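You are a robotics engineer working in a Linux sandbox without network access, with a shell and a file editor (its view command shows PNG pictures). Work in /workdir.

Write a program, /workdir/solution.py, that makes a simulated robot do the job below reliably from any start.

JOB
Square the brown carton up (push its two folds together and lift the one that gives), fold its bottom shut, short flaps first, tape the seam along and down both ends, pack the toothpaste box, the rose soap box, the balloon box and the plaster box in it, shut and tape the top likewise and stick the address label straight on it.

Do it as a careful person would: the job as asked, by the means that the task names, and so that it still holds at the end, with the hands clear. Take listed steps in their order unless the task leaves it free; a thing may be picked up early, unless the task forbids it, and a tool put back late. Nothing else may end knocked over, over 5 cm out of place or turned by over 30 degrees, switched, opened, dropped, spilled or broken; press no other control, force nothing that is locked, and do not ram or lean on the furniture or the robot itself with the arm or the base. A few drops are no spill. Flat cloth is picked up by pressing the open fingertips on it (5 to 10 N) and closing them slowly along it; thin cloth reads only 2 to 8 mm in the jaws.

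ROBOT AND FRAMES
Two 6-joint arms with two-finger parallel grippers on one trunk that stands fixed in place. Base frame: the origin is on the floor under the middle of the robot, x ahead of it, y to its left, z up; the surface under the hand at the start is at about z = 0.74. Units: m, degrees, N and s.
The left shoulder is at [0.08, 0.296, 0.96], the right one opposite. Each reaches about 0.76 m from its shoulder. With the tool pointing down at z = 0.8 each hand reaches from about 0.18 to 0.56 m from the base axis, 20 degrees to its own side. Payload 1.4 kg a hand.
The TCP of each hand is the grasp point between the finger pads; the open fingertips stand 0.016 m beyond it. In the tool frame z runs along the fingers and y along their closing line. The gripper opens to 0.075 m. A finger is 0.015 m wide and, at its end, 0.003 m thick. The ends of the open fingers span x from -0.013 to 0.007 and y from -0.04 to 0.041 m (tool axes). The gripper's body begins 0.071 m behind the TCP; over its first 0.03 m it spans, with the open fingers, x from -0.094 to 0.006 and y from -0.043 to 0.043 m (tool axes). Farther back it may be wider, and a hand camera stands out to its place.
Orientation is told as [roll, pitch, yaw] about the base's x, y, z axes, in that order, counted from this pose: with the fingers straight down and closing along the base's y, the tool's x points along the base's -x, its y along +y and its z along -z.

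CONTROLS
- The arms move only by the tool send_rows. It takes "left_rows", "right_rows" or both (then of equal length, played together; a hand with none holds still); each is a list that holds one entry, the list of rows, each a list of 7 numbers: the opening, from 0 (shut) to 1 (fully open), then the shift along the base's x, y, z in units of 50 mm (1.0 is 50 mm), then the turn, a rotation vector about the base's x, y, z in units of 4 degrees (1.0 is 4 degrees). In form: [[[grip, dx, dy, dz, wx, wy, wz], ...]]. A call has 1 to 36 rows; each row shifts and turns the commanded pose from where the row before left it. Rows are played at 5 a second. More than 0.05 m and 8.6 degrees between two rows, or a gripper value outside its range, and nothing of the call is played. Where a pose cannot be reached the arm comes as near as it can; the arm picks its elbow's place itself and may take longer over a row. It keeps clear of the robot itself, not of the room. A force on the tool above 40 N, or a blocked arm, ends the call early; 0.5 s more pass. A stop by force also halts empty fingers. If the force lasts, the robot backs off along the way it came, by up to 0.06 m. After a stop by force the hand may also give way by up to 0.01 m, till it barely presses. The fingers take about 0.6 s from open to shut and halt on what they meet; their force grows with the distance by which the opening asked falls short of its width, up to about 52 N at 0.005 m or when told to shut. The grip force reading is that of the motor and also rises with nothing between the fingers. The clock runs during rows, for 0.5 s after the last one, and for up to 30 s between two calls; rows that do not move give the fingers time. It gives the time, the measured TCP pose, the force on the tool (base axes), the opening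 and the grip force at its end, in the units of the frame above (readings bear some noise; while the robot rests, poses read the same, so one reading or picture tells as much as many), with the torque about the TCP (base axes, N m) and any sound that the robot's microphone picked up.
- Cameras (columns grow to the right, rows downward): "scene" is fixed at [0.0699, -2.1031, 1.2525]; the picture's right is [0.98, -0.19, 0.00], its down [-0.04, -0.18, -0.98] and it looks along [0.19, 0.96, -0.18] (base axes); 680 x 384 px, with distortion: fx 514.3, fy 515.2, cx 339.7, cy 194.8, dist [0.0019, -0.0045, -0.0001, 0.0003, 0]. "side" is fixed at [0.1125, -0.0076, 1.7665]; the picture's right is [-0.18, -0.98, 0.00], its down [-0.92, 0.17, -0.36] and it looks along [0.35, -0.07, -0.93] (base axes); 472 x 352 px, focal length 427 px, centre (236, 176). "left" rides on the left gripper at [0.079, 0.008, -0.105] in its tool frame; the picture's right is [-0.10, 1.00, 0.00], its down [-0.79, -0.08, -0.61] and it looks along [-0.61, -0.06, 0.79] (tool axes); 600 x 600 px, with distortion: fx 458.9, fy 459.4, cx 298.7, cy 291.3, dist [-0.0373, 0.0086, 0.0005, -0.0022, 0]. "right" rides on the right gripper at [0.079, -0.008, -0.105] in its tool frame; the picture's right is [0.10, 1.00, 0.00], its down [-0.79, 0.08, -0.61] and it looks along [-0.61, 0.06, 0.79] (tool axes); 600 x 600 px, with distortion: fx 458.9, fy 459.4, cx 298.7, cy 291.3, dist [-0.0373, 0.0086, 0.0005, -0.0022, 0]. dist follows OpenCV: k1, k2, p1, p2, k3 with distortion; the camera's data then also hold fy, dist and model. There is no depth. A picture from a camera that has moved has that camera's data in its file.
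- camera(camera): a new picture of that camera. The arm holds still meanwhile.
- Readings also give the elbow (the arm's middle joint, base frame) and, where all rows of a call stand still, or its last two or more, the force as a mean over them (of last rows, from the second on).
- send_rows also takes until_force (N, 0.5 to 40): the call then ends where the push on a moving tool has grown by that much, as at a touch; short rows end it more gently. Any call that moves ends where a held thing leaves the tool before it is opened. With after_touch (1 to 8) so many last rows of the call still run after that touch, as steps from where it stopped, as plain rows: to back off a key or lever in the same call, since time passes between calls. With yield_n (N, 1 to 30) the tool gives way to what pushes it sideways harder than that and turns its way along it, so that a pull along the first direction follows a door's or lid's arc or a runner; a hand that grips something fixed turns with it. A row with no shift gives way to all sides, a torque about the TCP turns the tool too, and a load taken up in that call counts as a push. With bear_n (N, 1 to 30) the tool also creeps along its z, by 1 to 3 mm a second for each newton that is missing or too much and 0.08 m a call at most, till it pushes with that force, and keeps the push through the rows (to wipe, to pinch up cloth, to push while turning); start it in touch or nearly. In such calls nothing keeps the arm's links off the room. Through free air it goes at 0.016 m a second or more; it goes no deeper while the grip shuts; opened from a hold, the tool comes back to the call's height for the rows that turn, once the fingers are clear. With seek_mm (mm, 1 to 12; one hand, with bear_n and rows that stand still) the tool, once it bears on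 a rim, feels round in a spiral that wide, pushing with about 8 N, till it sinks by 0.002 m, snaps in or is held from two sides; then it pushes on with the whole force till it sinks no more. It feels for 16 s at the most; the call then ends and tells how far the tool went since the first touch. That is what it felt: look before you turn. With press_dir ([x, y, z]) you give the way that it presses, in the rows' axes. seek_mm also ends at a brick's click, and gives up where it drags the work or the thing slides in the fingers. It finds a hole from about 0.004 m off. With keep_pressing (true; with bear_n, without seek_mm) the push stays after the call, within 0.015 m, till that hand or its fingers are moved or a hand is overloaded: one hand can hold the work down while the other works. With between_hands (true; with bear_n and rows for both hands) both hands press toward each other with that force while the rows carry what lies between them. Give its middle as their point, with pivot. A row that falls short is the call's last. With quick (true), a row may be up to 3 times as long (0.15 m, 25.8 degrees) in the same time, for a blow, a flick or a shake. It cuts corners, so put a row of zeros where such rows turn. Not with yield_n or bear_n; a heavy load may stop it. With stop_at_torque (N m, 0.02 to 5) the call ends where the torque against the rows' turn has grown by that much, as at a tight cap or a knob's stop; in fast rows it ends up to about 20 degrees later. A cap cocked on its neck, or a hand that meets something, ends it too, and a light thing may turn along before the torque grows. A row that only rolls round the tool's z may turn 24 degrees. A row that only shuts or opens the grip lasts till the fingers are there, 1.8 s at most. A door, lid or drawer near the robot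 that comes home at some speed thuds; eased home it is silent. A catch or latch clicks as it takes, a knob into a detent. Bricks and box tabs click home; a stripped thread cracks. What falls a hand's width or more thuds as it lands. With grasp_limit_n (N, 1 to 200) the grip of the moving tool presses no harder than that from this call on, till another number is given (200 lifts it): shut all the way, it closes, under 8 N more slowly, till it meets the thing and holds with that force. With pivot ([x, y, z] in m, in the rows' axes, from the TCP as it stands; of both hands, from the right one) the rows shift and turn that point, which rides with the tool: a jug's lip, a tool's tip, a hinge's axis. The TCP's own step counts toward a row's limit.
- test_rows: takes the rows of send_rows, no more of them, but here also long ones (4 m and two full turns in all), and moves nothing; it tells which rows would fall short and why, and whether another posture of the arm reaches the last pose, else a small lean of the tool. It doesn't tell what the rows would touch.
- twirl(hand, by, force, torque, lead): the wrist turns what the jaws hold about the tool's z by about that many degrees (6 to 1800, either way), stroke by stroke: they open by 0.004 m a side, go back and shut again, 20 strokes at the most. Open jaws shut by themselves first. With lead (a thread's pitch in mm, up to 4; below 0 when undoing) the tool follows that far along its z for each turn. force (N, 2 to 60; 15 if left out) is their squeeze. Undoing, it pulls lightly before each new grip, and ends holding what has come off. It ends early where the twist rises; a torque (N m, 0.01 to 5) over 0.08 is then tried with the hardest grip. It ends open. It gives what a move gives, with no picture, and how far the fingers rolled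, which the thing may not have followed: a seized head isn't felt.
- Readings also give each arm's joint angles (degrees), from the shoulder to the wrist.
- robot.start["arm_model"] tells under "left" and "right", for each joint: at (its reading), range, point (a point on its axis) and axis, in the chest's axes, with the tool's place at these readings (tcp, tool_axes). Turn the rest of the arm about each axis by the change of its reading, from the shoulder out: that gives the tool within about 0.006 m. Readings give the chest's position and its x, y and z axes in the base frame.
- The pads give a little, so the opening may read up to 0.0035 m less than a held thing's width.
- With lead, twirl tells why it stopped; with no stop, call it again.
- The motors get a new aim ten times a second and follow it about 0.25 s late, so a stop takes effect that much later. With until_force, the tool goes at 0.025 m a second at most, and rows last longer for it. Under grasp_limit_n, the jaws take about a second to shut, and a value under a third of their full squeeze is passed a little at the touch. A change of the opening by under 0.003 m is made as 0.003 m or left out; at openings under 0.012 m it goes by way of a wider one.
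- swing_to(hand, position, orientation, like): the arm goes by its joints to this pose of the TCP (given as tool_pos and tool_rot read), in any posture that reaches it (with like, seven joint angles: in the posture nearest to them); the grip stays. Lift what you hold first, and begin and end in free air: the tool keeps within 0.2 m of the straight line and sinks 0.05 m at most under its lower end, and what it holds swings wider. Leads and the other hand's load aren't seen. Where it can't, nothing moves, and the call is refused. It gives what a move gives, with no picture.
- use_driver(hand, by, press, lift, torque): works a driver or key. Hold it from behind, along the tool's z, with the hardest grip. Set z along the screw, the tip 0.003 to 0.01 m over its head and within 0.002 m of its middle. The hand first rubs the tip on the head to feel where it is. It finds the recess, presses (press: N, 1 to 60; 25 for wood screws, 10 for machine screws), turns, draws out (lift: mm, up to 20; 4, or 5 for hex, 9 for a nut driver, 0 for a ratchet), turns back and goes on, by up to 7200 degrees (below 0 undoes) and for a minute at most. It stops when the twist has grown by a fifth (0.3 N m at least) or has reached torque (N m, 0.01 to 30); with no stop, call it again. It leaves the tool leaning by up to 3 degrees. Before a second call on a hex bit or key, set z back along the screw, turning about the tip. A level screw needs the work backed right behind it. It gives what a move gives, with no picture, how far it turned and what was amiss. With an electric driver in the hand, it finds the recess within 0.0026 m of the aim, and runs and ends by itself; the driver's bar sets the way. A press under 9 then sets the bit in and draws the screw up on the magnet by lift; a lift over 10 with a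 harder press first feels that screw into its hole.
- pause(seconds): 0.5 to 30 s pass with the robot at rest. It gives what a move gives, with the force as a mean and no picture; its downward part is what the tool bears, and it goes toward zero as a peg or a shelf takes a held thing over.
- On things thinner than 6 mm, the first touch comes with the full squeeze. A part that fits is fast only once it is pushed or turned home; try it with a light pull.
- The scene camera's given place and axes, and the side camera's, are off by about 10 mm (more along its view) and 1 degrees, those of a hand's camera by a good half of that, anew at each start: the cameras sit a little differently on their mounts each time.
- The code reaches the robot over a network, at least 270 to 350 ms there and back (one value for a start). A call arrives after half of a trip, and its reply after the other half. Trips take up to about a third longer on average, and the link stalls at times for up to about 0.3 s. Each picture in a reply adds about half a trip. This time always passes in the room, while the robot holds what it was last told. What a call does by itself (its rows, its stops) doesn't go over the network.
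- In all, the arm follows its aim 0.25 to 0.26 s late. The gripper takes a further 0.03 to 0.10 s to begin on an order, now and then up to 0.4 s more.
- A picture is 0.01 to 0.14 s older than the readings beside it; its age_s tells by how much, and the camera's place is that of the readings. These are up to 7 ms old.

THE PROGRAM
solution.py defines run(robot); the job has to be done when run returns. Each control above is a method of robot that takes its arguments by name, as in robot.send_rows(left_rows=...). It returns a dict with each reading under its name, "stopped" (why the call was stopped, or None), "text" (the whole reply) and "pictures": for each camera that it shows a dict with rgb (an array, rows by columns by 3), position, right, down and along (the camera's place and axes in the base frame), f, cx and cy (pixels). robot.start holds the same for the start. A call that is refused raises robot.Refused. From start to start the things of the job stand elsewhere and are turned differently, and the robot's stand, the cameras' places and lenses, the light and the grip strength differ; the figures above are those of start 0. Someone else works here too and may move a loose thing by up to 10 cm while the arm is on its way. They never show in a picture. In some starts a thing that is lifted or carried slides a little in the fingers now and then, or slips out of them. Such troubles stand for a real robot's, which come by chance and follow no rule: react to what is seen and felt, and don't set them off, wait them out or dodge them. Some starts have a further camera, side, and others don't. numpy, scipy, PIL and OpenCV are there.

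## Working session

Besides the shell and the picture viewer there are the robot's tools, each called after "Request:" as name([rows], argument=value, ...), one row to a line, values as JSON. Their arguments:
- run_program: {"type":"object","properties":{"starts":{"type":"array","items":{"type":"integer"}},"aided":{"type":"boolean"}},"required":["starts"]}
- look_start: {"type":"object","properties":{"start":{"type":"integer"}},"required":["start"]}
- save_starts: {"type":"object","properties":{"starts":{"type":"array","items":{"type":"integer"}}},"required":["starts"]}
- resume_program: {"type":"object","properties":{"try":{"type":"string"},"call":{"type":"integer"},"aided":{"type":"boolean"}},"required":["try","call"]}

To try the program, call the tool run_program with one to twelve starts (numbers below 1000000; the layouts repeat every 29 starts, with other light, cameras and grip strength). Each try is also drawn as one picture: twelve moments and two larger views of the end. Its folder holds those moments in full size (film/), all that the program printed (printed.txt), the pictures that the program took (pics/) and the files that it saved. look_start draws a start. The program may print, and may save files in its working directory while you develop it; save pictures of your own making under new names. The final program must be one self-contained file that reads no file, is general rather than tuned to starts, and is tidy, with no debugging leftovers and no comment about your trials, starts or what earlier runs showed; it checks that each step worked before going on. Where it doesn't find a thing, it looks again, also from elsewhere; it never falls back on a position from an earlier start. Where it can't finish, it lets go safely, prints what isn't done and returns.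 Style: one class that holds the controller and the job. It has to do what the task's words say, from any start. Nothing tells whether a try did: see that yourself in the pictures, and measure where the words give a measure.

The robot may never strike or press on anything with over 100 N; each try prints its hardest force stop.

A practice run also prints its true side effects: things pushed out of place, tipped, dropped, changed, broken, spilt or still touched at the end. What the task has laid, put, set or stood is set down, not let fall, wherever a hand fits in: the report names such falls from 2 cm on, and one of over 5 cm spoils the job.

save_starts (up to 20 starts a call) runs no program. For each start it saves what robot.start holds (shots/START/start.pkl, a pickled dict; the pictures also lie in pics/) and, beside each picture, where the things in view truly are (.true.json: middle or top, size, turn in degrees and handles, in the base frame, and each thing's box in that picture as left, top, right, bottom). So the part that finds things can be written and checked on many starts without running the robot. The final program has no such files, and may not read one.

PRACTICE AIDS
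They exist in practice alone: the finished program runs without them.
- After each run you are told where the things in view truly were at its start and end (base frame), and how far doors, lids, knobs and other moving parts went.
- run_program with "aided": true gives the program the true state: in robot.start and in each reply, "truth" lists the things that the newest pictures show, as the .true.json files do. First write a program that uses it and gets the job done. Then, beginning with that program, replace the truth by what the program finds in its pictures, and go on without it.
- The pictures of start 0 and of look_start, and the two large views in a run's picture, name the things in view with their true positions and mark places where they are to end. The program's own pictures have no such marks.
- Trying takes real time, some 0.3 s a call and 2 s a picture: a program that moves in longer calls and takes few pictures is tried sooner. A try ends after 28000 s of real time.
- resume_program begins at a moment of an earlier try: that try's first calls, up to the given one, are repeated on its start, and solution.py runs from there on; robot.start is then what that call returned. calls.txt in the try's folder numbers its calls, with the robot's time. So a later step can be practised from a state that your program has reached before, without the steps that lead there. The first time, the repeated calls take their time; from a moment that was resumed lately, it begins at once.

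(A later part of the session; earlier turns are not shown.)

```bash
cd /workdir && cat src/p6.py
```

```text
    # ---------------------------------------------------------------- shutting and taping

    def spread_flaps(self):
        """Bends the long flaps outward; one that leans in by a few degrees catches the short ones."""
        def inside(h, angle, push=0, lift=0.0):
            tip, _, normal = self.flap(1 + HANDS[h], angle, 0.06, -0.005)
            T = tip_at(tip + (0, 0.008 * HANDS[h], lift), 0.1 * X - HANDS[h] * sin(45) * Y - cos(45) * Z, x=HANDS[h] * Y)
            return self.pushing(h, self.carton_frame(), T, push * normal)
        begin = 15 + self.carton.upper[::2].max()
        self.bring(**{h: (inside(h, begin, lift=0.08), 0) for h in HANDS})
        self.confirm('carton', *HANDS)
        self.move(**{h: [inside(h, begin), inside(h, 0, 1), inside(h, -22, 3)] for h in HANDS}, speed=0.01)
        self.note('at', 'spread', 'flap')
        self.move(**{h: [inside(h, 10), inside(h, 10, lift=0.08)] for h in HANDS}, speed=0.015)
        self.carton.upper[::2] = -3

    def fold_flaps(self):
        """Folds the upper flaps in. The right hand bridges both short ones till the far flap leans over them."""
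        self.see_carton()
        if self.carton.upper[2] < 30:
            self.shift(self.bench, seen=True)
            if self.flap_caught or self.carton.upper[::2].max() > 3.5 and self.carton.upper[1::2].min() < 20:
                self.spread_flaps()
                self.shift(self.bench)
        K, leaning = self.carton_frame(), self.carton.upper[0]

        def short(h, angle, push=4, lean=None, lift=0.0):
            tip, _, normal = self.flap(2 - HANDS[h], angle, np.interp(angle, (-25, 0, 90), (0.065, 0.06, 0.052)), 0.005)
            out, lean = HANDS[h] * Y, lean or np.interp(angle, (0, 60, 90, 135), (45, 42, 36, 28))
            T = tip_at(tip + (0.03, 0, lift), 0.3 * X - sin(lean) * out - cos(lean) * Z, x=out)
            return self.pushing(h, K, T, -normal * np.interp(angle, (-5, 10), (0, push)))

        def bridge(y, z):
            return K @ pose((-0.008, y, 0.049 + z)) @ turn(Y, -10) @ tip_at((0, 0, 0), sin(37) * Y - cos(37) * Z, x=Y)

        def pinch(angle, push=0, back=0.0):
            tip, along, _ = self.flap(0, angle, 0.055)
            T = tip_at(tip + 0.086 * Y, -cos(62) * along - sin(62) * Y, x=Y) @ pose(-back * Z)
            return self.pushing('left', K, T, -push * (Z + 0.3 * X))

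        def near(angle, push=None, y=0.04, lift=0.0):
            radius = np.interp(angle, (50, 90), (0.07, 0.055))
            tip, _, normal = self.flap(2, angle, radius, 0.004)
            push = np.interp(angle, (-5, 10, 90), (0, 0.3, 0.42)) / radius if push is None else push
            return self.pushing('right', K, tip_at(tip + (0, y, lift), 0.3 * X + sin(33) * Y - cos(33) * Z, x=Y), -push * normal)

        def far(angle, roll, width, push=7.5, back=0, radius=0.06, y=0.086):
            (tip, _, normal), (_, up, side) = self.flap(0, angle, radius, 0.003), self.flap(0, roll, 0)
            T = tip_at(tip + y * Y - width / 2 * side, -cos(58) * up - sin(58) * Y, x=Y)
            return self.pushing('left', K, T, -push * normal - back * X), width / JAW

        def fold_three():
            self.bring(**{h: (short(h, -25, lift=0.06), 0) for h in HANDS})
            self.confirm('carton', *HANDS)
            self.move(**{h: [short(h, a) for a in (-20, 0, 20, 36)] for h in HANDS}, speed=0.012, spin=5)
            lags = [HANDS[h] * (self.fingertip(h) - apply(short(h, 36, 0), TIP * Z)) @ K[:3, 1] for h in HANDS]
            self.note('drag', dict(enumerate([lags])))
            self.flap_caught = sum(lags) > 0.02
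            if self.flap_caught:
                self.move(**{h: [short(h, a) for a in (20, 0, -20)] for h in HANDS}, speed=0.012, spin=5)
                raise RuntimeError('a short flap is caught on a long one')
            self.move(**{h: [short(h, a) for a in (60, 80, 92)] for h in HANDS}, speed=0.012, spin=5)
            for h in ('right', 'left'):
                self.go(h, [short(h, a) for a in (105, 118, 130)], speed=0.005, until_force=12)
            self.wait(5)
            self.note('at', 'shorts', 'flap')
            self.move([short('left', 108, 2), short('left', 102, 2, 50)],
                      [short('right', *at) for at in ((102, 2), (95, 1), (75, 0), (45, 0))]
                      + [pose(K[:3, :3] @ (0, -0.03, 0.07)) @ short('right', 45, 0)], speed=0.012)
            self.carton.upper[1::2] = 102, 78
            self.travel('right', bridge(-0.04, 0.13))
            self.move(right=[bridge(0.03, 0.09), bridge(0.046, 0.06)])
            self.move(right=[bridge(0.046, 0.03), bridge(0.052, -0.012)], speed=0.01)
            self.note('at', 'bridge', 'flap')
            self.move([pose(K[:3, :3] @ (0, y, z)) @ short('left', 95, 0, 50) for y, z in ((0, 0.004), (0.025, 0.02), (0.08, 0.065))]
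                      + [(pinch(leaning, back=0.07), 0.65), pinch(leaning)], speed=0.02)
            if not self.grip('left', 0.0035, 20):
                raise RuntimeError('the far flap was missed')
            self.move([pinch(max(a, leaning), push) for a, push in ((0, 6), (15, 8), (32, 7), (47, 7))], speed=0.008, spin=4)
            self.note('at', 'lean', 'flap')
            self.move(right=[bridge(0.035, 0.02), bridge(-0.03, 0.115), near(-22, y=0, lift=0.05), near(-22), near(-3)], speed=0.02)
            self.move([far(49, 42, 0.012), far(53, 20, 0.025), far(58, 5, 0.032)], near(5), speed=0.008, spin=4)
            self.move(3 * [far(58, 5, 0.032, back=1)] + [far(58, 5, 0.032)], [near(a) for a in (20, 35, 50, 65, 78)] + [near(90, 10)],
                      speed=0.008)

        if self.carton.upper[2] < 30:
            fold_three()
            self.move(right=near(90, 24), speed=0.008)
        else:
            behind = lambda angle, push=0, y=0.06: far(angle, 0, 0, push, radius=0.07, y=y)
            self.bring(left=behind(leaning - 25, y=0.16), right=(near(30, y=0, lift=0.05), 0))
            self.confirm('carton', *HANDS)
            self.move(right=[near(35), near(55), near(78), near(90, 24)], speed=0.01)
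            self.move([behind(leaning - 25), *(behind(a, 6) for a in np.linspace(leaning, 62, 4))], speed=0.01)
            self.move(far(62, 0, 0.03))
        self.note('at', 'near', 'flap')
        back = 0
        for angle, radius, width, push in ((64, 0.066, 0.04, 7.5), (72, 0.068, 0.048, 8), (81, 0.066, 0.056, 9), (90, 0.06, 0.056, 16)):
            self.move([far(angle, 0, width, push, back, radius)], speed=0.008, spin=4)
            lag = (self.tool('left') - far(angle, 0, width, 0, 0, radius)[0])[:3, 3] @ K[:3, 0]
            back = np.clip(back + 150 * (lag - 0.008), 0, 3)
            self.note('drag', dict(enumerate([(lag, back / 1000)])))
        self.note('at', 'far', 'flap')
        tips = [self.over_top(self.fingertip(h)) for h in HANDS]
        shut = tips[0][0] < 0.016 and max(tip[2] for tip in tips) < 0.012
        self.move(right=[near(90, 0), near(90, 0, 0.02, 0.02), near(90, 0, -0.08, 0.08)])
        self.move([self.straddle(0.1, 0.02, lean=55), self.straddle(0.1, 0.09, lean=45)], speed=0.015)
        self.carton.upper[:] = 53 if shut else 25, 87, 53, 87
        self.see_carton()
        if self.carton.upper[::2].min() < 38:
            raise RuntimeError('the flaps do not shut')

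    def over_top(self, point):
        """Where a point lies, counted from the middle of the shut carton's top."""
        return apply(inverse(self.carton_frame()), point) - TOP * Z

    @staticmethod
    def astride(y, z, lean, toward):
        """A hand over the seam, in the carton's frame, leaning toward a bearing."""
        back = level(toward)
        return tip_at((0, y, TOP + z), -cos(lean) * Z - sin(lean) * back, x=back)

    def straddle(self, y, z, push=0, lean=40, swing=0, roll=0, width=0.07):
        """The left hand's goal with one open finger on each long flap."""
        T = self.astride(y, z, lean, 90 + swing) @ turn(Z, roll)
        return self.pushing('left', self.carton_frame(), T, -push * Z), width / JAW

    def gun_hand(self, y, z, pitch, push=0 * Z, trim=0 * Z):
        """The right hand's aim for the gun's roller to be over or beside the seam, with the gun pitched back from upright."""
        seat = self.held['right'].pose
        gun = aimed(trim + (0, y, TOP + z), -X, x=-sin(pitch) * Y - cos(pitch) * Z) @ pose(-ROLLER)
        return self.pushing('right', self.carton_frame(), gun @ inverse(seat), push, apply(seat, ROLLER))

    def sight_gun(self, points, **angles):
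        """Finds the carton and the gun in one picture of these points on the carton, so that the errors of the arms cancel."""
        band = block(pose((0.094, -0.045, 0.029)) @ turn(Z, -10), (0.118, 0.02, 0.05))
        (_, roll), handle, _ = self.parts('tape gun', np.eye(4))
        tape, views = [('orange', np.array([band, *roll])), handle], []
        for _ in range(4):
            views.append(self.look('left', apply(self.carton_frame(), points + TOP * Z), views, **angles))
            self.check_hold('right')
            bare = without(views[-1], self.solid('tape gun', self.tool('right') @ self.held['right'].pose))
            agreeing, T, _ = self.refine([bare], 'carton', self.places['carton'], self.carton)
            if agreeing and close_to(T, self.places['carton'], 0.03, 6) and self.gauge('right', views[-1], tape):
                self.places['carton'] = T
                return
        raise RuntimeError('the carton is not to be seen at the tape gun')

    def cross_arms(self):
        """Chooses the gun's pitch on the left wall and the left hand's hold on the top that keep the arms apart."""
        def arm(h, aims, opening, blocks):
            true = np.vstack([self.bulk(h, self.reachable(h, T), opening)[10:] for T in aims])
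            read = np.vstack([self.body(h, self.joints(h, self.bases[h] @ self.command(h, T)), opening) for T in aims])
            return SimpleNamespace(room=min(0.035, 0.015 + self.margin(h, *aims) / 400, 0.025 + clearance(true, blocks)),
                                   true=true, read=moved(inverse(self.bases[h]), read))

        def room(pair):
            gun, hold = guns[pair[0]], holds[pair[1]]
            return min(gun.room, hold.room, gap(gun.true, hold.true) + 0.005, gap(gun.read, hold.read))
        guns = {pitch: arm('right', [self.gun_hand(0.15, -0.012, pitch), self.gun_hand(WALL, -0.017, pitch, -7 * Y),
                                     self.gun_hand(WALL, -0.06, pitch - 10, -7 * Y)], 0, self.obstacles('carton')[2:])
                for pitch in (78, 82, 86, 91, 96)}
        holds = {(y, *way): arm('left', [self.straddle(y, z, push, *way)[0] for z, push in ((0.04, 0), (0, 25))], 0.5, self.solid('carton'))
                 for y, *way in grid((0, -0.02, 0.025), (33, 40, 48), (30, 45, 60), (0, 15, 30, -20))}
        best = max(itertools.product(guns, holds), key=room)
        self.note('cross', best, room(best))
        return best

    def lay_strip(self):
        """Lays tape up the right wall, along the seam and down the left wall."""
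        trim = np.zeros(3)

        def roll(*legs, push=0 * Z, speed=0.007, bearing_on=None):
            self.move(right=[self.gun_hand(*leg, push * (k or len(legs) == 1), trim) for k, leg in enumerate(legs)], speed=speed, spin=5)
            self.check_hold('right')
            miss = self.over_top(apply(self.tool('right') @ self.held['right'].pose, ROLLER)) - (0, *legs[-1][:2])
            trim[0] -= 0.7 * miss[0]
            if bearing_on:
                trim[bearing_on] = np.clip(miss[bearing_on], -0.025, 0.025)
            self.note('roll', legs[-1], miss)
            if length(miss) > 0.04:
                raise RuntimeError('the roller has left the seam')
            return miss

        self.travel('right', self.gun_hand(-0.19, 0.04, -3))
        self.sight_gun(np.vstack([grid((-0.09, 0, 0.09), (-0.12, -0.06, 0), [0]), grid([0], (-0.28, -0.2), (0.05, 0.12, 0.19))]),
                       slope=(25, 55), toward=(-115, -65))
        roll((-0.17, 0.02, -3), (-0.16, -0.05, -3), speed=0.02)
        self.travel('left', *self.straddle(-0.03, 0.09))
        self.move([self.straddle(-0.03, 0.05, width=JAW)])
        self.move([self.straddle(-0.03, z, push, width=width) for z, push, width in
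                   ((0.035, 6, JAW), (0.028, 8, 0.066), (0.02, 10, 0.06), (0.01, 12, 0.056), (0, 15, 0.055), (0, 22, 0.055), (0, 22, 0.07))], speed=0.008)
        self.note('at', 'astride', 'flap')
        if self.over_top(self.fingertip('left'))[2] > 0.012:
            raise RuntimeError('the flaps do not lie flat')
        self.carton.upper[:] = 90
        pitch, (y, *way) = self.cross_arms()
        trim[2] -= 0.7 * roll(*2 * [(-WALL, -0.05, -3)], push=7 * Y, bearing_on=1)[2]
        roll((-WALL, -0.005, -3), push=7 * Y)
        trim[1] -= min(0, roll((-0.14, -0.004, -3), (-0.13, 0.03, 0), (-0.112, 0.028, 3))[1] - 0.004)
        roll((-0.112, 0.028, 3))
        roll(*2 * [(-0.112, 0.012, 3)], push=-8 * Z, bearing_on=2)
        roll((-0.07, 0.012, 3), push=Y - 9 * Z)
        roll((-0.07, 0.012, 3), push=-15 * Z)
        self.move([self.straddle(-0.03, 0), self.straddle(0.02, 0.03), self.straddle(0.2, 0.06, lean=50)], speed=0.02)
        self.retire('left')
        for along, back, push in ((-0.035, 20, 14), (0, 40, 10), (0.045, 55, 8), (0.09, 68, 8)):
            roll((along, 0.012, back), push=Y - push * Z, bearing_on=2)
        self.move(right=self.gun_hand(0.145, 0.012, 68, Y - 7 * Z, trim), speed=0.007)
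        roll((0.15, -0.012, pitch))
        self.sight_gun(grid((-0.09, 0, 0.09), (0.05, 0.12, 0.28), (0, 0.07)), slope=(50, 90))
        self.travel('left', *self.straddle(y, 0.04, 0, *way, 0.038))
        self.move([self.straddle(y, z, push, *way, 0.038) for z, push in ((0.02, 0), (0, 5), (0, 25))], speed=0.012)
        trim[1:] = 0
        for depth in (0.017, 0.023, 0.029):
            for along in (0.148, 0.142):
                trim[1:] -= 0.7 * roll((along, -depth, pitch))[1:]
            if roll(*2 * [(WALL, -depth, pitch)], push=-7 * Y)[2] < 0.012:
                break
            roll((0.16, -depth, pitch))
        trim[2] -= 0.7 * roll((WALL, -0.036, pitch - 4), push=-7 * Y)[2]
        roll((WALL, -0.06, pitch - 10), push=-7 * Y)
        roll((0.16, -0.05, pitch - 10))
        self.move([self.straddle(y, z, 0, *way, 0.038) for z in (0, 0.04)])
        self.retire('left')
        roll((0.19, 0, 60), (0.19, 0.1, 45), speed=0.03)

    def tape_shows(self, h, depth):
        """Whether a hand sees tape, orange or glaring, on its half of the seam and this far down its end of the carton."""
        K, side = self.carton_frame(), HANDS[h]
        line = [(0, side * y, TOP) for y in np.arange(0.01, 0.12, 0.02)] + [(0, side * 0.1235, TOP - z) for z in (0.016, 0.034, depth)]
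        points = apply(K, np.array(line)[:, None] + np.outer((-0.012, -0.008, 0.008, 0.012, -0.05, -0.042, 0.042, 0.05), X))
        taped, views = False, []
        for _ in range(2):
            views.append(view := self.look(h, points[:, 4:].reshape(-1, 3), views, (35, 55), bearing(-side * K[:, 1]) + np.array([-40, 40])))
            colours = np.log(sample(view.rgb, project(view, apply(inverse(view.camera), points))) + 4)
            contrast = np.median(colours[:, :4] - colours[:, 4:], 1)
            taped |= np.maximum(contrast @ (2, 0, -1), length(contrast)) > 0.25
            self.note('tape', h, np.maximum(contrast @ (2, 0, -1), length(contrast)))
            if taped.all():
                return True
        return False

    def tape_seam(self):
        for strips in range(3):
            self.carry_gun(self.parking)
            self.see_carton()
            if self.carton.upper.min() > 80 and all(self.tape_shows(h, 0.054 if strips == 1 else 0.034) for h in HANDS):
                return
            if strips < 2:
                if self.carton.upper[::2].min() < 38:
                    self.fold_flaps()
                self.shift(self.taping, 0.02, 4.5, seen=True)
                self.take('tape gun', lambda: self.grips('tape gun', ['right'])[1])
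                self.lay_strip()
                self.put('right', self.parking)
        raise RuntimeError('the tape does not take')
```

```bash
cd /workdir && cat src/p2.py
```

```text
class Packer:
    def __init__(self, robot):
        self.robot, self.reading = robot, robot.start
        self.random = np.random.default_rng(0)
        self.errors, self.offsets = np.zeros(34), {h: np.zeros(6) for h in HANDS}
        self.bases, self.mounts = {h: np.eye(4) for h in HANDS}, {h: np.eye(4) for h in HANDS}
        self.held = {h: None for h in HANDS}
        self.opening = {h: min(1.0, self.width(h) / JAW) for h in HANDS}
        self.aim, self.sent, self.lens, self.casts = {}, {}, {}, {h: [] for h in HANDS}
        self.places, self.fallen, self.jolted, self.misses = {}, set(), set(), []
        # A box's form is its length, width and height as it lies, and the gun's is its roll about its handle.
        self.forms = {'carton': SimpleNamespace(lying=True, shear=87.7, upper=np.zeros(4), lower=np.zeros(4)),
                      'tape gun': 0, 'label': None, **{name: size for name, (_, size) in BOXES.items()}}
        self.table = SimpleNamespace(near=0.15, far=0.8, right=-0.75, left=0.75)
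        self.furniture = [block(pose((0, 0, 0.8)), (0.3, 0.8, 0.18)), block(pose((0, 0, 1.2)), (0.16, 0.12, 0.8))]
        self.gun_home = self.parking = None
        self.squaring = self.bench = self.taping = self.landing = self.packing = self.finishing = None
        self.packed, self.flap_caught = {}, False
        for h in HANDS:
            self.rebase(h)

    # ---------------------------------------------------------------- kinematics

    def joints(self, h, T):
        """The joint angles for a tool pose; the elbow's is less than 14 where the pose is too far away."""
        T = inverse(self.bases[h]) @ T
        side, x, z = HANDS[h], T[:3, 0], T[:3, 2]
        wrist = T[:3, 3] - 0.1664 * z - 0.044 * x - SHOULDERS[h]
        out = level(bearing(wrist))
        pitch = wrap(bearing((z[2], z @ out)) - 90) + 90
        r, up = wrist @ out - 0.02 - 0.074 * sin(pitch), wrist[2] - 0.074 * cos(pitch)
        stretch = (r * r + up * up - 0.264 ** 2 - 0.2522 ** 2) / (2 * 0.264 * 0.2522)
        bend = np.degrees(np.arccos(np.clip(stretch, -1, 1)))
        shoulder = bearing((up, r)) - bearing((0.264 + 0.2522 * cos(bend), 0.2522 * sin(bend)))
        x0 = cos(pitch) * out - sin(pitch) * Z
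        return np.array([-side * bearing(out), shoulder, bend + 13.76 - 50 * max(0, stretch - 1), pitch - shoulder - bend - 13.76,
                         90 + side * np.degrees(np.arcsin(np.clip(z @ cross(Z, out), -1, 1))),
                         -side * bearing((x @ x0, z @ cross(x0, x)))])

    @staticmethod
    def nominal(h, q):
        """Tool pose, points on the six joint axes and those axes, for joint angles q, as the robot reckons them."""
        side, out = HANDS[h], level(-HANDS[h] * q[0])
        across, link = cross(Z, out), lambda a: sin(a) * out + cos(a) * Z
        shoulder = SHOULDERS[h] + 0.02 * out
        elbow = shoulder + 0.264 * link(q[1])
        forearm = elbow + 0.2522 * link(q[1] + q[2] - 13.76)
        ahead, x0 = link(q[1] + q[2] + q[3]), link(q[1] + q[2] + q[3] + 90)
        wrist = forearm + 0.074 * ahead
        z = sin(q[4]) * ahead - side * cos(q[4]) * across
        x = cos(q[5]) * x0 - side * sin(q[5]) * cross(z, x0)
        return (pose(wrist + 0.1664 * z + 0.044 * x, np.column_stack([x, cross(z, x), z])),
                np.array([SHOULDERS[h], shoulder, elbow, forearm, wrist, wrist]),
                np.array([-side * Z, across, across, across, -side * x0, -side * z]))

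    def chain(self, h, q):
        """The same for the arm as it is truly mounted."""
        (T, points, axes), B = self.nominal(h, q), self.bases[h]
        return B @ T, apply(B, points), axes @ B[:3, :3].T

    def limits(self, h):
        low, high = JOINT_RANGE.T + self.offsets[h]
        return np.maximum(low, (-999, -999, 26, -999, -999, -999)), high

    def margin(self, h, *poses):
        """The least distance of any joint from its limits in these poses; negative where one is out of reach."""
        (low, high), q = self.limits(h), np.array([self.joints(h, T) for T in poses])
        return min((q - low).min(), (high - q).min())

    def reachable(self, h, T):
        """The joint angles for T, or for the nearest pose that the arm can take; the place counts most."""
        q, (low, high) = self.joints(h, T), self.limits(h)
        if min((q - low).min(), (high - q).min()) >= 1.5:
            return q

        def miss(angles):
            shift, spin = step(self.chain(h, angles)[0], T)
            return np.r_[1500 * shift, spin]
        return least_squares(miss, np.clip(q, low + 1.6, high - 1.6), bounds=(low + 1.5, high - 1.5), max_nfev=25).x

    def weights(self, h, q):
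        """The torques that the arm's own weight and that of its load put on the joints."""
        T, points, axes = self.chain(h, q)
        torque = lambda at, weight: cross(axes, at - points)[:, 2] * -weight
        own = torque(apply(T, (-0.035, 0, -0.11)), 7.8)
        for k, weight in ((1, 14.7), (2, 9.8), (3, 3.9)):
            own += torque((points[k] + points[k + 1]) / 2, weight) * (np.arange(6) <= k)
        held = self.held[h]
        return own, torque(apply(T @ held.pose, (0.02, 0, 0)), held.weight) if held else np.zeros(6)

    def motors(self, h):
        return np.delete(self.reading[h + '_joint angles'], 2)

    def tool(self, h):
        """Where the tool truly is: the motors' readings, corrected for their offsets and for the sag of the links."""
        q = self.motors(h) + self.offsets[h]
        return self.chain(h, q + LINK_SAG * sum(self.weights(h, q)))[0]

    def command(self, h, T):
        """The pose to ask of the robot for the tool to come to rest at T."""
        q = self.reachable(h, T)
        own, load = self.weights(h, q)
        q = q - self.offsets[h] - LINK_SAG * (own + load) - np.degrees(load / MOTOR_STIFFNESS)
        return self.nominal(h, np.clip(q, *(JOINT_RANGE + (0.5, -0.5)).T))[0]

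    def pushing(self, h, K, T, force=(0, 0, 0), at=TIP * Z):
        """The aim under which the soft arm rests at T while it pushes with this force, both given in the frame K."""
        q = self.reachable(h, K @ T)
        T, points, axes = self.chain(h, q)
        torques = cross(axes, apply(T, at) - points) @ K[:3, :3] @ force
        return self.chain(h, q + np.degrees(torques / MOTOR_STIFFNESS))[0]

    def body(self, h, q, opening=None):
        """Balls (x, y, z, radius) that fill the fingers (the first ten), the hand, the arm and the camera (the last five)."""
        finger = FINGER_BALLS + (0, JAW / 2 * (self.opening[h] if opening is None else opening), 0, 0)
        T, (_, shoulder, elbow, forearm, wrist, _), axes = self.chain(h, q)
        return np.vstack([moved(T, np.stack([finger, finger * (1, -1, 1, 1)], 1).reshape(-1, 4)), moved(T, PALM_BALLS),
                          balls_at([wrist + 0.06 * HANDS[h] * axes[4]], 0.036),
                          moved(aimed(elbow, cross(forearm - elbow, axes[1]), y=axes[1]), FOREARM_BALLS),
                          balls_at(np.linspace(shoulder, elbow, 6)[1:-1], 0.042), moved(T, CAMERA_BALLS)])

    def bulk(self, h, q=None, opening=None):
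        """The balls of an arm and of what it holds, by default as it stands."""
        q = self.joints(h, self.tool(h)) if q is None else q
        balls, held = self.body(h, q, opening), self.held[h]
        return np.vstack([balls, moved(self.chain(h, q)[0] @ held.pose, held.balls)]) if held else balls

    @staticmethod
    def elbow_room(h, balls):
        """How much nearer a hand may come to its own upper arm and shoulder."""
        arm = np.vstack([balls[33:37], balls_at([SHOULDERS[h], SHOULDERS[h] - 0.05 * Z], 0.05)])
        return gap(np.vstack([balls[:23], balls[37:]]), arm) - 0.018

    # ---------------------------------------------------------------- motion

    @staticmethod
    def other(h):
        return 'left' if h == 'right' else 'right'

    def fingertip(self, h):
        return apply(self.tool(h), TIP * Z)

    def force(self, h):
        return np.array(self.reading[h + '_force'])

    def width(self, h):
        return self.reading[h + '_gripper_width']

    def rebase(self, h):
        """Takes the place where a free hand has come to rest for its aim."""
        self.aim[h] = self.tool(h)
        self.sent[h] = self.command(h, self.aim[h])

    def play(self, paths, **options):
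        """Sends lists of (aim, opening), one list a hand. Returns False where they end at a touch that was asked for."""
        sent, rows = {h: self.sent[h] for h in paths}, []
        for goals in zip(*paths.values()):
            ends = {h: self.command(h, T) for h, (T, _) in zip(paths, goals)}
            steps = {h: step(sent[h], ends[h]) for h in paths}
            n = int(max(max(length(shift) / 0.049, length(spin) / 8.5) for shift, spin in steps.values())) + 1
            rows += n * [{h: [float(v) for v in (opening, *(steps[h][0] / n / 0.05), *(steps[h][1] / n / 4))]
                          for h, (_, opening) in zip(paths, goals)}]
            sent = ends
        for first in range(0, len(rows), 36):
            self.reading = self.robot.send_rows(**{h + '_rows': [[row[h] for row in rows[first:first + 36]]] for h in paths},
                                                **options)
            stopped = self.reading['stopped']
            if stopped or 'out of reach' in self.reading['text']:
                for h in HANDS if stopped else paths:
                    self.aim[h], self.sent[h] = self.tool(h), self.nominal(h, self.motors(h))[0]
                    self.jolted.add(h)
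                self.opening.update({h: rows[first][h][0] for h in paths})
                if stopped and 'as much as was asked' in stopped:
                    return False
                raise RuntimeError(stopped or 'an arm cannot get there')
        for h, path in paths.items():
            (self.aim[h], self.opening[h]), self.sent[h] = path[-1], sent[h]
        return True

    def move(self, left=None, right=None, speed=0.03, spin=7, **options):
        """Moves along straight lines, by at most `speed` and `spin` a row.

        A hand's goal is a pose, a (pose, opening), or a list of such, which the hands pass together.
        """
        goals = {h: g if isinstance(g, list) else [g] for h, g in zip(HANDS, (left, right)) if g is not None}
        paths = {h: [(self.aim[h], self.opening[h])] for h in goals}
        for i in range(max(map(len, goals.values()))):
            leg = {}
            for h, way in goals.items():
                goal, (start, opening) = way[min(i, len(way) - 1)], paths[h][-1]
                leg[h] = (start, *goal) if isinstance(goal, tuple) else (start, goal, opening)
            n = int(max(length(d) / limit for A, B, _ in leg.values() for d, limit in zip(step(A, B), (speed, spin))) + 0.999) or 1
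            for h, (A, B, opening) in leg.items():
                paths[h] += [(blend(A, B, k / n), opening) for k in range(1, n + 1)]
        return self.play({h: path[1:] for h, path in paths.items()}, **options)

    def go(self, h, goal, **options):
        return self.move(**{h: goal}, **options)

    def wait(self, seconds):
        self.reading = self.robot.pause(seconds=seconds)

    def set_jaws(self, h, opening, **options):
        self.play({h: [(self.aim[h], opening)] * 2}, **options)

    def grip(self, h, width, force):
        """Shuts the jaws. Returns whether there is something of about this width between them."""
        self.set_jaws(h, 0, grasp_limit_n=force)
        return max(0.45 * width, 0.85 * width - 0.003) < self.width(h) < max(1.05 * width + 0.004, 0.015)

    def feel(self, h, T, force):
        """Moves toward T till more than the joints' friction stops the hand. Returns how far from T that is."""
        for limit in range(force, force + 6):
            before = self.fingertip(h)
            if self.go(h, T, speed=0.004, until_force=limit) or limit > 6 and length(self.fingertip(h) - before) < 0.002:
                break
        return length(step(self.tool(h), T)[0])

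    def roominess(self, h, blocks, opening=None):
        """A function of an arm's joint angles: its distances from the blocks, the other arm, the table, itself and the trunk."""
        others = self.bulk(self.other(h))

        def room(q):
            balls = self.bulk(h, q, opening)
            return np.array([clearance(balls, blocks), gap(balls, others) - 0.015, (balls[:, 2] - balls[:, 3]).min() - TABLE,
                             2 * self.elbow_room(h, balls), balls[21, 0] - 0.11])
        return room

    def peril(self, h, q):
        """How likely what a hand holds at joint angles q is to end off the table or out of reach, should it slip."""
        middle = apply(self.chain(h, q)[0] @ self.held[h].pose, (0.02, 0, 0.02))
        inside = min(self.support(middle[None]), 0.7 - length((middle - SHOULDERS[h])[:2]))
        return 0.5 - 0.5 * np.tanh(inside / (0.03 + 0.3 * (middle[2] - TABLE)))

    def route(self, h, start, goal, room, slack):
        """Joint angles that lead from start to goal through free air, or None.

        Near its ends the way may be tighter. A load is kept low and over the table.
        """
        ends, (low, high) = [(q, room(q) - slack) for q in (start, goal)], self.limits(h)
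        span = lambda a, b: length((a - b) * (1, 1, 0.8, 0.5, 0.5, 0.25))
        free = lambda q: (room(q) >= np.min([had + 0.001 * span(q, end) for end, had in ends], 0, initial=0.025)).all()
        clear = lambda a, b: all(map(free, self.random.permutation(np.linspace(a, b, int(span(a, b) / 2) + 3)[1:-1])))
        near = lambda q, spread: np.clip(q + self.random.normal(0, spread, 6), low + 4, high - 4)
        toll = lambda a, b: 1 + 2 * sum(self.peril(h, q) for q in np.linspace(a, b, 9)[1::2] if self.held[h])
        cost = lambda way: sum(5 + span(a, b) * toll(a, b) for a, b in zip(way, way[1:]))
        trees, found = ([[start]], [[goal]]), [[start, goal]] * clear(start, goal)
        for attempt in range(0 if found else 900):
            if free(q := near(start + (goal - start) * self.random.uniform(-0.1, 1.1), 8 + attempt / 12)):
                ways = [next((way + [q] for way in sorted(tree, key=lambda way: span(way[-1], q))[:3] if clear(way[-1], q)), None)
                        for tree in trees]
                if all(ways):
                    found.append(ways[0] + ways[1][-2::-1])
                for tree, way in zip(trees, ways):
                    tree += [way] if way else []
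            if found and attempt + 20 * len(found) > 70:
                break
        way = min(found, key=cost, default=None)
        for spread in np.linspace(14, 3, 150) if way and self.held[h] else ():
            i, j = np.sort(self.random.choice(len(way), 2, replace=False))
            q = near(np.mean(way[i + 1:j] or way[i:j + 1], 0), spread)
            if cost([way[i], q, way[j]]) < cost(way[i:j + 1]) and free(q) and clear(way[i], q) and clear(q, way[j]):
                way[i + 1:j] = [q]
        return way

    def travel(self, h, T, opening=None, blocks=None):
        """Takes a hand to a pose round whatever is in its way."""
        opening = self.opening[h] if opening is None else opening
        blocks = self.obstacles() if blocks is None else blocks
        start, goal = self.reachable(h, self.aim[h]), self.reachable(h, T)
        room = self.roominess(h, blocks, max(opening, self.opening[h]))
        way = self.route(h, start, goal, room, 0.002) or self.route(h, start, goal, room, 0.014)
        if way is None:
            raise RuntimeError(f'no free way for the {h} hand')
        path, pace = [], 0.7 if self.held[h] else 1
        for a, b in zip(way, way[1:]):
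            poses = [self.chain(h, q)[0] for q in np.linspace(a, b, 11)]
            n = max(length(d) / limit for A, B in zip(poses, poses[1:]) for d, limit in zip(step(A, B), (0.0044, 0.8)))
            path += [(self.chain(h, q)[0], opening) for q in [*np.linspace(a, b, int(n / pace) + 2)[1:], b]]
        self.play({h: path})
        # After a stop it is not told just where the robot's own aim has come to lie; that shows only in free air.
        if h in self.jolted and self.margin(h, T) > 6:
            self.jolted.remove(h)
            if not close_to(self.tool(h), self.aim[h], 0.008, 1.6):
                self.note('resync', h, step(self.tool(h), self.aim[h]))
                self.rebase(h)
                self.go(h, path[-1])

    def retire(self, *hands):
        for h in hands:
            if not close_to(self.aim[h], self.chain(h, REST)[0], 0.02, 5):
                self.travel(h, self.chain(h, REST)[0])

    def bring(self, **goals):
        """Takes hands to their (pose, opening) while neither is at work; one that has no goal, or is in the way, retires first."""
        for h, (T, opening) in goals.items():
            if len(goals) == 1 or gap(self.bulk(h, self.reachable(h, T), opening), self.bulk(self.other(h))) < 0.05:
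                self.retire(self.other(h))
        for h, (T, opening) in goals.items():
            self.travel(h, T, opening)

    def ease(self, h, poses, blocks, opening=None):
        """How well an arm can take these poses: its least room, or its joints' least margin at a millimetre a degree."""
        least = self.margin(h, *poses) / 1000
        for T in poses:
            if least > -0.03:
                balls = self.body(h, self.joints(h, T), opening)
                least = min(least, clearance(balls, blocks), (balls[4:, 2] - balls[4:, 3]).min() - TABLE, self.elbow_room(h, balls))
        return least
```

```bash
cd /workdir && cat src/p4.py; cat tmp/x4.py; cat tmp/x3.py
```

```text
    # ---------------------------------------------------------------- taking and putting

    def grips(self, name, hands=('right', 'left'), tilts=(0,)):
        """The ways (hand, its pose in the thing's frame, opening) to take a box across its width or the gun by its handle."""
        form = self.forms[name]
        if name in BOXES:
            tip, width = max(0.007, form[2] - 0.019) * Z, form[1] + 0.022
            holds = grid(sorted(range(-30, 46, 5), key=abs), (0, -0.018, 0.018), (0, 180))
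        else:
            tip, width = (-0.052, HANDLE[1] * cos(form), 0.006), 0.049
            holds = ((30, 0, 180), (0, 0, 0), (45, 0, 180), (15, 0, 0), (-15, 0, 0), (27, 0, 0))
        return [(h, pose(tip + abs(tilt) / 2500 * Z) @ turn(Z, way) @ turn(X, tilt, 0.015 * Z) @ pose(off * X) @ turn(Y, lean)
                 @ tip_at((0, 0, 0), -Z, x=X), min(1.0, width / JAW + abs(tilt) / 80))
                for tilt in tilts for lean, off, way in holds for h in hands]

    def pick_ease(self, name, grip, T=None):
        """How well a thing can be taken with a grip, where it is or at T; a grip that has failed there counts for less."""
        h, H, opening = grip
        T = (self.places[name] if T is None else T) @ H
        failures = sum(close_to(T, other, 0.012, 18) for other in self.misses)
        return min(0.012, self.ease(h, [T, raised(T, 0.05)], self.obstacles(name), opening)) - 0.006 * failures

    def take(self, name, plan, squeeze=None):
        """Grips a thing in the way that plan() gives and lifts it. Returns the hand."""
        width, force, weight = (self.forms[name][1], 9, 0.5) if name in BOXES else (0.022, 200, 4.7)
        for _ in range(6):
            h, H, opening = plan()
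            expected = self.places[name]
            self.bring(**{h: (raised(expected @ H, 0.06), opening)})
            view = self.snap(h)
            if not (name in BOXES and self.spot([view], name) or self.still_there([view], name)):
                self.find(name, h, self.other(h))
            elif close_to(expected, self.places[name], 0.012, 8):
                T, balls = self.places[name] @ H, balls_at(spots(self.solid(name, np.eye(4)), 0.03, 0.9), 0.004)
                self.go(h, raised(T, 0.04))
                if self.feel(h, T, 10) < 0.008 and self.grip(h, width, squeeze or force):
                    seat = inverse(self.tool(h)) @ self.places.pop(name)
                    self.held[h] = SimpleNamespace(name=name, pose=turn(X, -wrap(bearing(seat[1:3, 1]), 180)) @ seat,
                                                   width=self.width(h), weight=weight, balls=balls, origin=T @ inverse(H))
                    self.go(h, raised(T, 0.06), speed=0.015)
                    self.check_hold(h)
                    return h
                self.misses.append(T)
                self.set_jaws(h, opening)
                self.go(h, raised(T, 0.06))
        raise RuntimeError(f'the {name} cannot be gripped')

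    def holds(self, h):
        return self.held[h] is not None and self.width(h) > 0.6 * self.held[h].width

    def check_hold(self, h):
        if not self.holds(h):
            raise RuntimeError(f'the {self.held[h].name} has slipped out')

    def put(self, h, T, above=0.06):
        """Sets what a hand holds down at T, coming straight from above, and lets go of it."""
        held = self.held[h]
        goal = T @ inverse(held.pose)
        self.bring(**{h: (raised(goal, above), 0)})
        self.check_hold(h)
        way = [raised(goal, z) for z in np.linspace(above, 0.035, 4)]
        self.go(h, way[1:], speed=0.015)
        trim = pose(step(self.tool(h), way[-1])[0] * (0.7, 0.7, 1))
        self.feel(h, trim @ raised(goal, -0.002), 5)
        self.places[held.name], self.held[h] = T, None
        self.set_jaws(h, min(1.0, (held.width + 0.011) / JAW))
        self.go(h, way[::-1], speed=0.02)

    def pull_in(self, name):
        """Draws a thing that lies too far off for any grip nearer, with a shut hand that presses on it."""
        top = apply(self.places[name], self.forms[name][2] * Z if name in BOXES else ROLL + 0.026 * Z)
        h = min(HANDS, key=lambda h: length(top - SHOULDERS[h]))
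        out, blocks = unit((top - SHOULDERS[h]) * (1, 1, 0)), self.obstacles(name)
        if (top - SHOULDERS[h]) @ out < 0.5 or max(self.pick_ease(name, grip) for grip in self.grips(name)) > -0.004:
            return
        T = max((tip_at(top, sin(lean) * out - cos(lean) * Z, x=level(bearing(out) + roll)) for lean, roll in grid(range(20, 66, 9), (180, 90, -90))),
                key=lambda T: min(0.004, self.ease(h, [T], blocks, 0)))
        shape, others = self.solid(name), balls_at(spots(blocks[2:], 0.03), 0)
        shift = max((-0.11 * level(bearing(out) + turned) for turned in (0, 25, -25, 50, -50)),
                    key=lambda shift: min(0.02, clearance(others, pose(shift) @ shape), self.support((top + shift)[None]) - 0.08))
        press = (5 if name in BOXES else 14) * -Z
        self.bring(**{h: (raised(T, 0.05), 0)})
        self.confirm(name, h)
        self.feel(h, raised(T, -0.008), 5)
        T = self.tool(h)
        self.go(h, [self.pushing(h, np.eye(4), pose(k * shift) @ T, press) for k in (0, 0.5, 1)], speed=0.008)
        self.go(h, raised(pose(shift) @ T, 0.07))
        self.places[name] = pose(0.7 * shift) @ self.places[name]
        self.find(name, h, self.other(h))
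        self.note('at', 'pulled', name)

    def stow(self, name, wanted, reserved=NOWHERE):
        """Sets a thing down outside the reserved room, where it is easily taken again with one of the wanted grips."""
        chosen = SimpleNamespace()
        for _ in range(2):
            self.pull_in(name)

        def plan():
            start, picks = self.places[name], []
            for h in HANDS:
                rated = [(min(0.008, self.pick_ease(name, grip)), grip) for grip in self.grips(name, [h], (0, -20, 20))]
                picks += [pick for pick in sorted(rated, key=lambda entry: -entry[0])[:4] if pick[0] > -0.02]
            places = grid(np.arange(0.25, 0.7, 0.025), np.arange(-0.625, 0.65, 0.025), range(0, 360, 30))
            places = sorted(((0.3 * min(room, 0.03) - 0.006 * length(T[:3, 3] - start[:3, 3]), T) for room, T in
                             self.free_places(name, places, reserved, self.obstacles(name)) if room > 0.008), key=lambda e: -e[0])
            reaches = lambda T, grips: any(self.margin(h, T @ H) > 3 for h, H, _ in grips)
            places = (entry for entry in places if reaches(entry[1], wanted) and reaches(entry[1], (grip for _, grip in picks)))
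            rated = []
            for worth, T in itertools.islice(places, 300):
                worth += max(self.pick_ease(name, grip, T) for grip in wanted)
                rated += [(worth + 2 * ease + self.pick_ease(name, grip, T), grip, T) for ease, grip in picks]
            if not rated:
                raise RuntimeError(f'there is no way to set the {name} aside')
            _, grip, chosen.place = max(rated, key=lambda entry: entry[0])
            return grip
        self.put(self.take(name, plan), chosen.place)

    def carry_gun(self, goal):
        """Brings the gun to a place unless it lies there, by way of another one where no grip suits both ends."""
        name, stowed = 'tape gun', False
        ease = lambda grip: min(0.008, self.pick_ease(name, grip), self.pick_ease(name, grip, goal))
        plan = lambda: max(self.grips(name), key=ease)
        for tries in range(6):
            start = self.find(name, 'right', 'left')
            if self.forms[name]:
                self.turn_gun_over()
            elif close_to(start, goal, 0.02 + 0.003 * tries, 10 + tries):
                return
            elif stowed or ease(plan()) > -0.004:
                self.put(self.take(name, plan), goal)
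            else:
                self.stow(name, sorted(self.grips(name), key=lambda grip: -self.pick_ease(name, grip, goal))[:2])
                stowed = True
        raise RuntimeError('the tape gun cannot be put in its place')

    def turn_gun_over(self):
        """Lifts the gun by its handle's end, so lightly that it swings in the fingers, and lays it down on its other side."""
        name, end, nose = 'tape gun', HANDLE - 0.047 * X, np.array([0.155, 0, 0.01])
        hand = lambda way, lean: turn(Y, lean) @ turn(Z, way) @ DOWN
        grips = [(h, pose((end[0], -end[1], 0.02)) @ hand(way, lean), 0.65) for lean in (0, 20, -20) for way in (0, 180) for h in HANDS]
        plan = lambda: max(grips, key=lambda grip: min(0.005, self.pick_ease(name, grip)))
        if self.pick_ease(name, plan()) < 0:
            self.stow(name, grips[:4])
        h = self.take(name, plan, 16)
        held, upright = self.held[h], aimed(self.aim[h][:3, 3], -Z, x=self.aim[h][:3, 0])
        inward = unit((SHOULDERS[h] - upright[:3, 3]) * (1, 1, 0))
        top = max((pose(0.23 * Z + back * inward) @ upright @ turn(Y, lean) for back, lean in grid((0, 0.05, 0.1), (0, 15, -15, 30, -30))),
                  key=lambda T: min(2, self.margin(h, T)))
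        self.go(h, [raised(self.aim[h], 0.06), top], speed=0.015)
        self.set_jaws(h, 0, grasp_limit_n=200)
        self.check_hold(h)
        held.pose = inverse(top) @ pose(top[:3, 3], held.origin[:3, :3]) @ turn(Z, 180) @ turn(Y, 102) @ pose(-end)
        held.balls = balls_at(spots(self.solid(name, np.eye(4), 0), 0.03, 0.9), 0.02)
        blocks, way, rated = self.obstacles(), 180 * (held.origin[:3, 0] @ upright[:3, 0] < 0), []
        for steep, lean in grid((68, 52), (0, -25)):
            ends = turn(Y, steep) @ inverse(held.pose), hand(way, lean)
            arc = np.array([pose(apply(turn(Y, steep * (1 - k), nose), end), blend(*ends, k)[:3, :3]) for k in np.linspace(0, 1, 6)])
            places = [place for place in grid(np.arange(0.3, 0.66, 0.04), HANDS[h] * np.arange(0, 0.61, 0.04), range(0, 360, 20))
                      if self.margin(h, *(on_table(*place) @ arc[::5])) > 0]
            rated += [(min(room, 0.02, 0.01 + self.ease(h, T @ arc, blocks, 0.6)), T, arc)
                      for room, T in self.free_places(name, places, NOWHERE, blocks) if room > 0.005]
        if not rated:
            raise RuntimeError('there is no room to turn the tape gun over')
        _, place, arc = max(rated, key=lambda entry: entry[0])
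        held.origin = place
        self.travel(h, raised(place @ arc[0], 0.04))
        self.feel(h, raised(place @ arc[0], -0.02), 4)
        self.set_jaws(h, 0, grasp_limit_n=12)
        self.note('at', 'on its nose', 'gun')
        self.go(h, list(place @ arc[1:]), speed=0.012)
        self.places[name], self.forms[name], self.held[h] = place, 0, None
        self.set_jaws(h, 0.65)
        self.go(h, raised(self.aim[h], 0.08))
        self.fallen.add(name)

    # ---------------------------------------------------------------- making room

    def choose_places(self):
        """Chooses where the carton is to lie for squaring, and where to stand for each later step."""
        near, fixed = self.table.near, self.obstacles('carton', 'tape gun', *BOXES)
        self.gun_home, self.bench = self.places['tape gun'], on_table(max(0.455, near + 0.105), -0.11, -2)
        self.taping = on_table(self.bench[0, 3] + 0.005, -0.12, 5)
        self.packing = on_table(max(0.4, near + 0.075), -0.03, 0)

        def for_squaring(T):
            hands = self.squaring_hands(T)
            return min(0.02, clearance(balls_at(spots(self.solid('carton', T), 0.05), 0), fixed),
                       *(self.ease(h, poses, fixed, 0) for h, poses in hands.items())) - 0.05 * abs(T[0, 3] - 0.45) - 0.02 * abs(T[1, 3] + 0.05)
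        self.squaring = max((on_table(x, y, 0) for x, y in grid(max(0.41, near + 0.09) + np.arange(0, 0.05, 0.02),
                                                                np.arange(-0.15, 0, 0.02))), key=for_squaring)
        self.landing = max((self.packing @ on_table(*place) @ pose(-TABLE * Z) for place in
                            grid((0, 0.02, 0.04), (0, -0.03, -0.06), (0, 5, 10, 15, 20))),
                           key=lambda T: min(0.015, *(self.ease(h, poses, fixed, 1) for h, poses in self.landing_hands(T).items()))
                           - 0.0001 * bearing(T[:, 0]) - 0.02 * length(T[:3, 3] - self.packing[:3, 3]))
        shut = SimpleNamespace(lying=False, shear=0, upper=np.full(4, 90), lower=np.full(4, 90))
        gun = np.vstack([balls_at(spots(self.solid('tape gun'), 0.03), 0),
                         self.body('right', self.reachable('right', self.gun_home @ self.grips('tape gun')[0][1]), 0.65)])
        self.finishing = max((pose((x, y, 0)) @ self.taping for y, x in grid((0, 0.04, 0.08, 0.12), (0, -0.03))),
                             key=lambda T: min(0.035, clearance(gun, self.parts('carton', T, shut)[0][1])))

    def reserved(self):
        """Balls that fill the room which the carton and the hands will need close to the table."""
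        flat = [blend(self.places['carton'], self.squaring, k) for k in (0, 0.5, 1)]
        floors = [block(T, (0.27, 0.41, 0.002)) for T in flat] + [block(self.squaring, (0.27, 0.26, 0.002), -0.05 * Y)]
        floors += [block(T, (0.2, 0.27, 0.002)) for T in (self.bench, self.taping, self.packing, self.landing, self.finishing)]
        arms = [self.body(h, self.reachable(h, T), 0.9 * (k == 1 and h == 'left'))
                for k, hands in enumerate((self.squaring_hands(self.squaring), self.landing_hands(self.landing)))
                for h, poses in hands.items() for T in poses]
        balls = np.vstack([balls_at(spots(floors, 0.03) + 0.01 * Z, 0), *arms])
        return balls[balls[:, 2] - balls[:, 3] < TABLE + 0.09]

    def support(self, points):
        """How far the points stay from the table's edges."""
        table = self.table
        return min((points[:, 0] - table.near).min(), (points[:, 1] - table.right).min(), (table.left - points[:, 1]).min())

    def free_places(self, name, places, balls, blocks):
        """The places for a thing, with the room that it has there, best first."""
        shape = self.solid(name, np.eye(4), None if name in BOXES else 0)
        points = spots(shape, 0.04)
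        feet = points[points[:, 0] > -0.01] if name == 'tape gun' else 0.8 * points
        for T in (on_table(*place) for place in places):
            room = self.support(apply(T, feet)) + 0.005
            if room > 0 and (room := min(room, clearance(balls, T @ shape))) > 0:
                yield min(room, clearance(balls_at(apply(T, points), 0), blocks)), T

    def choose_parking(self):
        """Chooses a place for the gun that is out of the way, and where it can be taken both for carrying and for taping."""
        fixed, grips = self.obstacles('carton', 'tape gun', *BOXES), [H for _, H, _ in self.grips('tape gun', ['right'])[:2]]
        places = [place for place in grid(np.arange(0.3, 0.66, 0.02), np.arange(-0.62, -0.3, 0.02), range(40, 111, 10))
                  if self.margin('right', *(raised(on_table(*place) @ H, z) for H in grips for z in (0, 0.05))) > 3]
        rated = [(min(room, 0.03, 1.5 * self.ease('right', [T @ H for H in grips], fixed, 0.65)), T)
                 for room, T in self.free_places('tape gun', places, self.reserved(), fixed)]
        if not rated:
            raise RuntimeError('there is no room to lay the tape gun aside')
        self.parking = max(rated, key=lambda entry: entry[0])[1]

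    def make_room(self):
        """Moves the gun and any box that is in the way of the work aside."""
        if self.parking is None:
            self.choose_places()
            self.choose_parking()
        hands = [self.body(h, self.reachable(h, self.parking @ H), opening) for h, H, opening in self.grips('tape gun', ['right'])[:2]]
        reserved = np.vstack([self.reserved(), *hands, balls_at(spots(self.solid('tape gun', self.parking, 0), 0.03), 0.005)])
        for name in BOXES:
            if clearance(reserved, self.solid(name)) < 0.01:
                self.stow(name, self.grips(name, ['right' if SEATS[name][1] > 0 else 'left'])[:2], reserved)
        self.carry_gun(self.parking)
exec(open('/workdir/v/rep.py').read())
import sys,re
for run in sys.argv[1:]:
    R=records(run); S=states(run)
    for n,pitch in re.findall(r'#(\d+) cross (\d+)',open(f'runs/{run}/log.txt').read())[-1:]:
        st=[x for x in S if x[1]<=int(n)][-1][0]; c=Packer.__new__(Packer); c.__dict__.update(st); P=c.places['carton']; out=[]
        for dy in (0,-0.025):
            c.places['carton']=pose(dy*Y)@P; o=[]
            for p in (70,78,86,96):
                aims=[c.gun_hand(0.15,-0.012,p),c.gun_hand(WALL,-0.017,p,-7*Y),c.gun_hand(WALL,-0.06,p-10,-7*Y),c.gun_hand(.16,-0.05,p-10)]
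                Q=[c.reachable('right',T) for T in aims]
                o.append('%d/%d/%d'%(c.margin('right',*aims),min(clearance(c.body('right',q),c.furniture[0][None]) for q in Q)*1000,min(clearance(c.bulk('right',q)[10:],c.obstacles('carton')[2:]) for q in Q)*1000))
            out.append(' '.join(o))
        print(run[9:],pitch,mm(P[:2,3]),'%.0f'%bearing(P[:,0]),' | '.join(out))
exec(open('/workdir/v/rep.py').read())
import sys
for run in sys.argv[1:]:
    R=records(run); S=states(run); c=Packer.__new__(Packer); c.__dict__.update(S[-1][0]); c.held={h:None for h in HANDS}
    stage={}; 
    for st,n,_ in S: stage.setdefault(n,st['stage'])
    best={}
    for n,m,kw,r in R:
        if m=='send_rows' and n in stage:
            c.reading=r
            for h in HANDS:
                q=c.motors(h); T,P,A=c.nominal(h,q); B=c.body(h,q+c.offsets[h])
                d=np.array([clearance(b[None],c.furniture[0][None]) for b in B[22:37]])
                k=(stage[n],h)
                if d.min()<0.02 and d.min()<best.get(k,(9,))[0]: best[k]=(d.min(),n,22+d.argmin(),np.round(q[:3]).astype(int))
    print(run[:3],run[9:],*[f"{s}{h[0]}:{v[0]*1000:.0f}@#{v[1]}b{v[2]}{v[3]}" for (s,h),v in sorted(best.items())], 'C',mm(c.taping[0,3]))
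```

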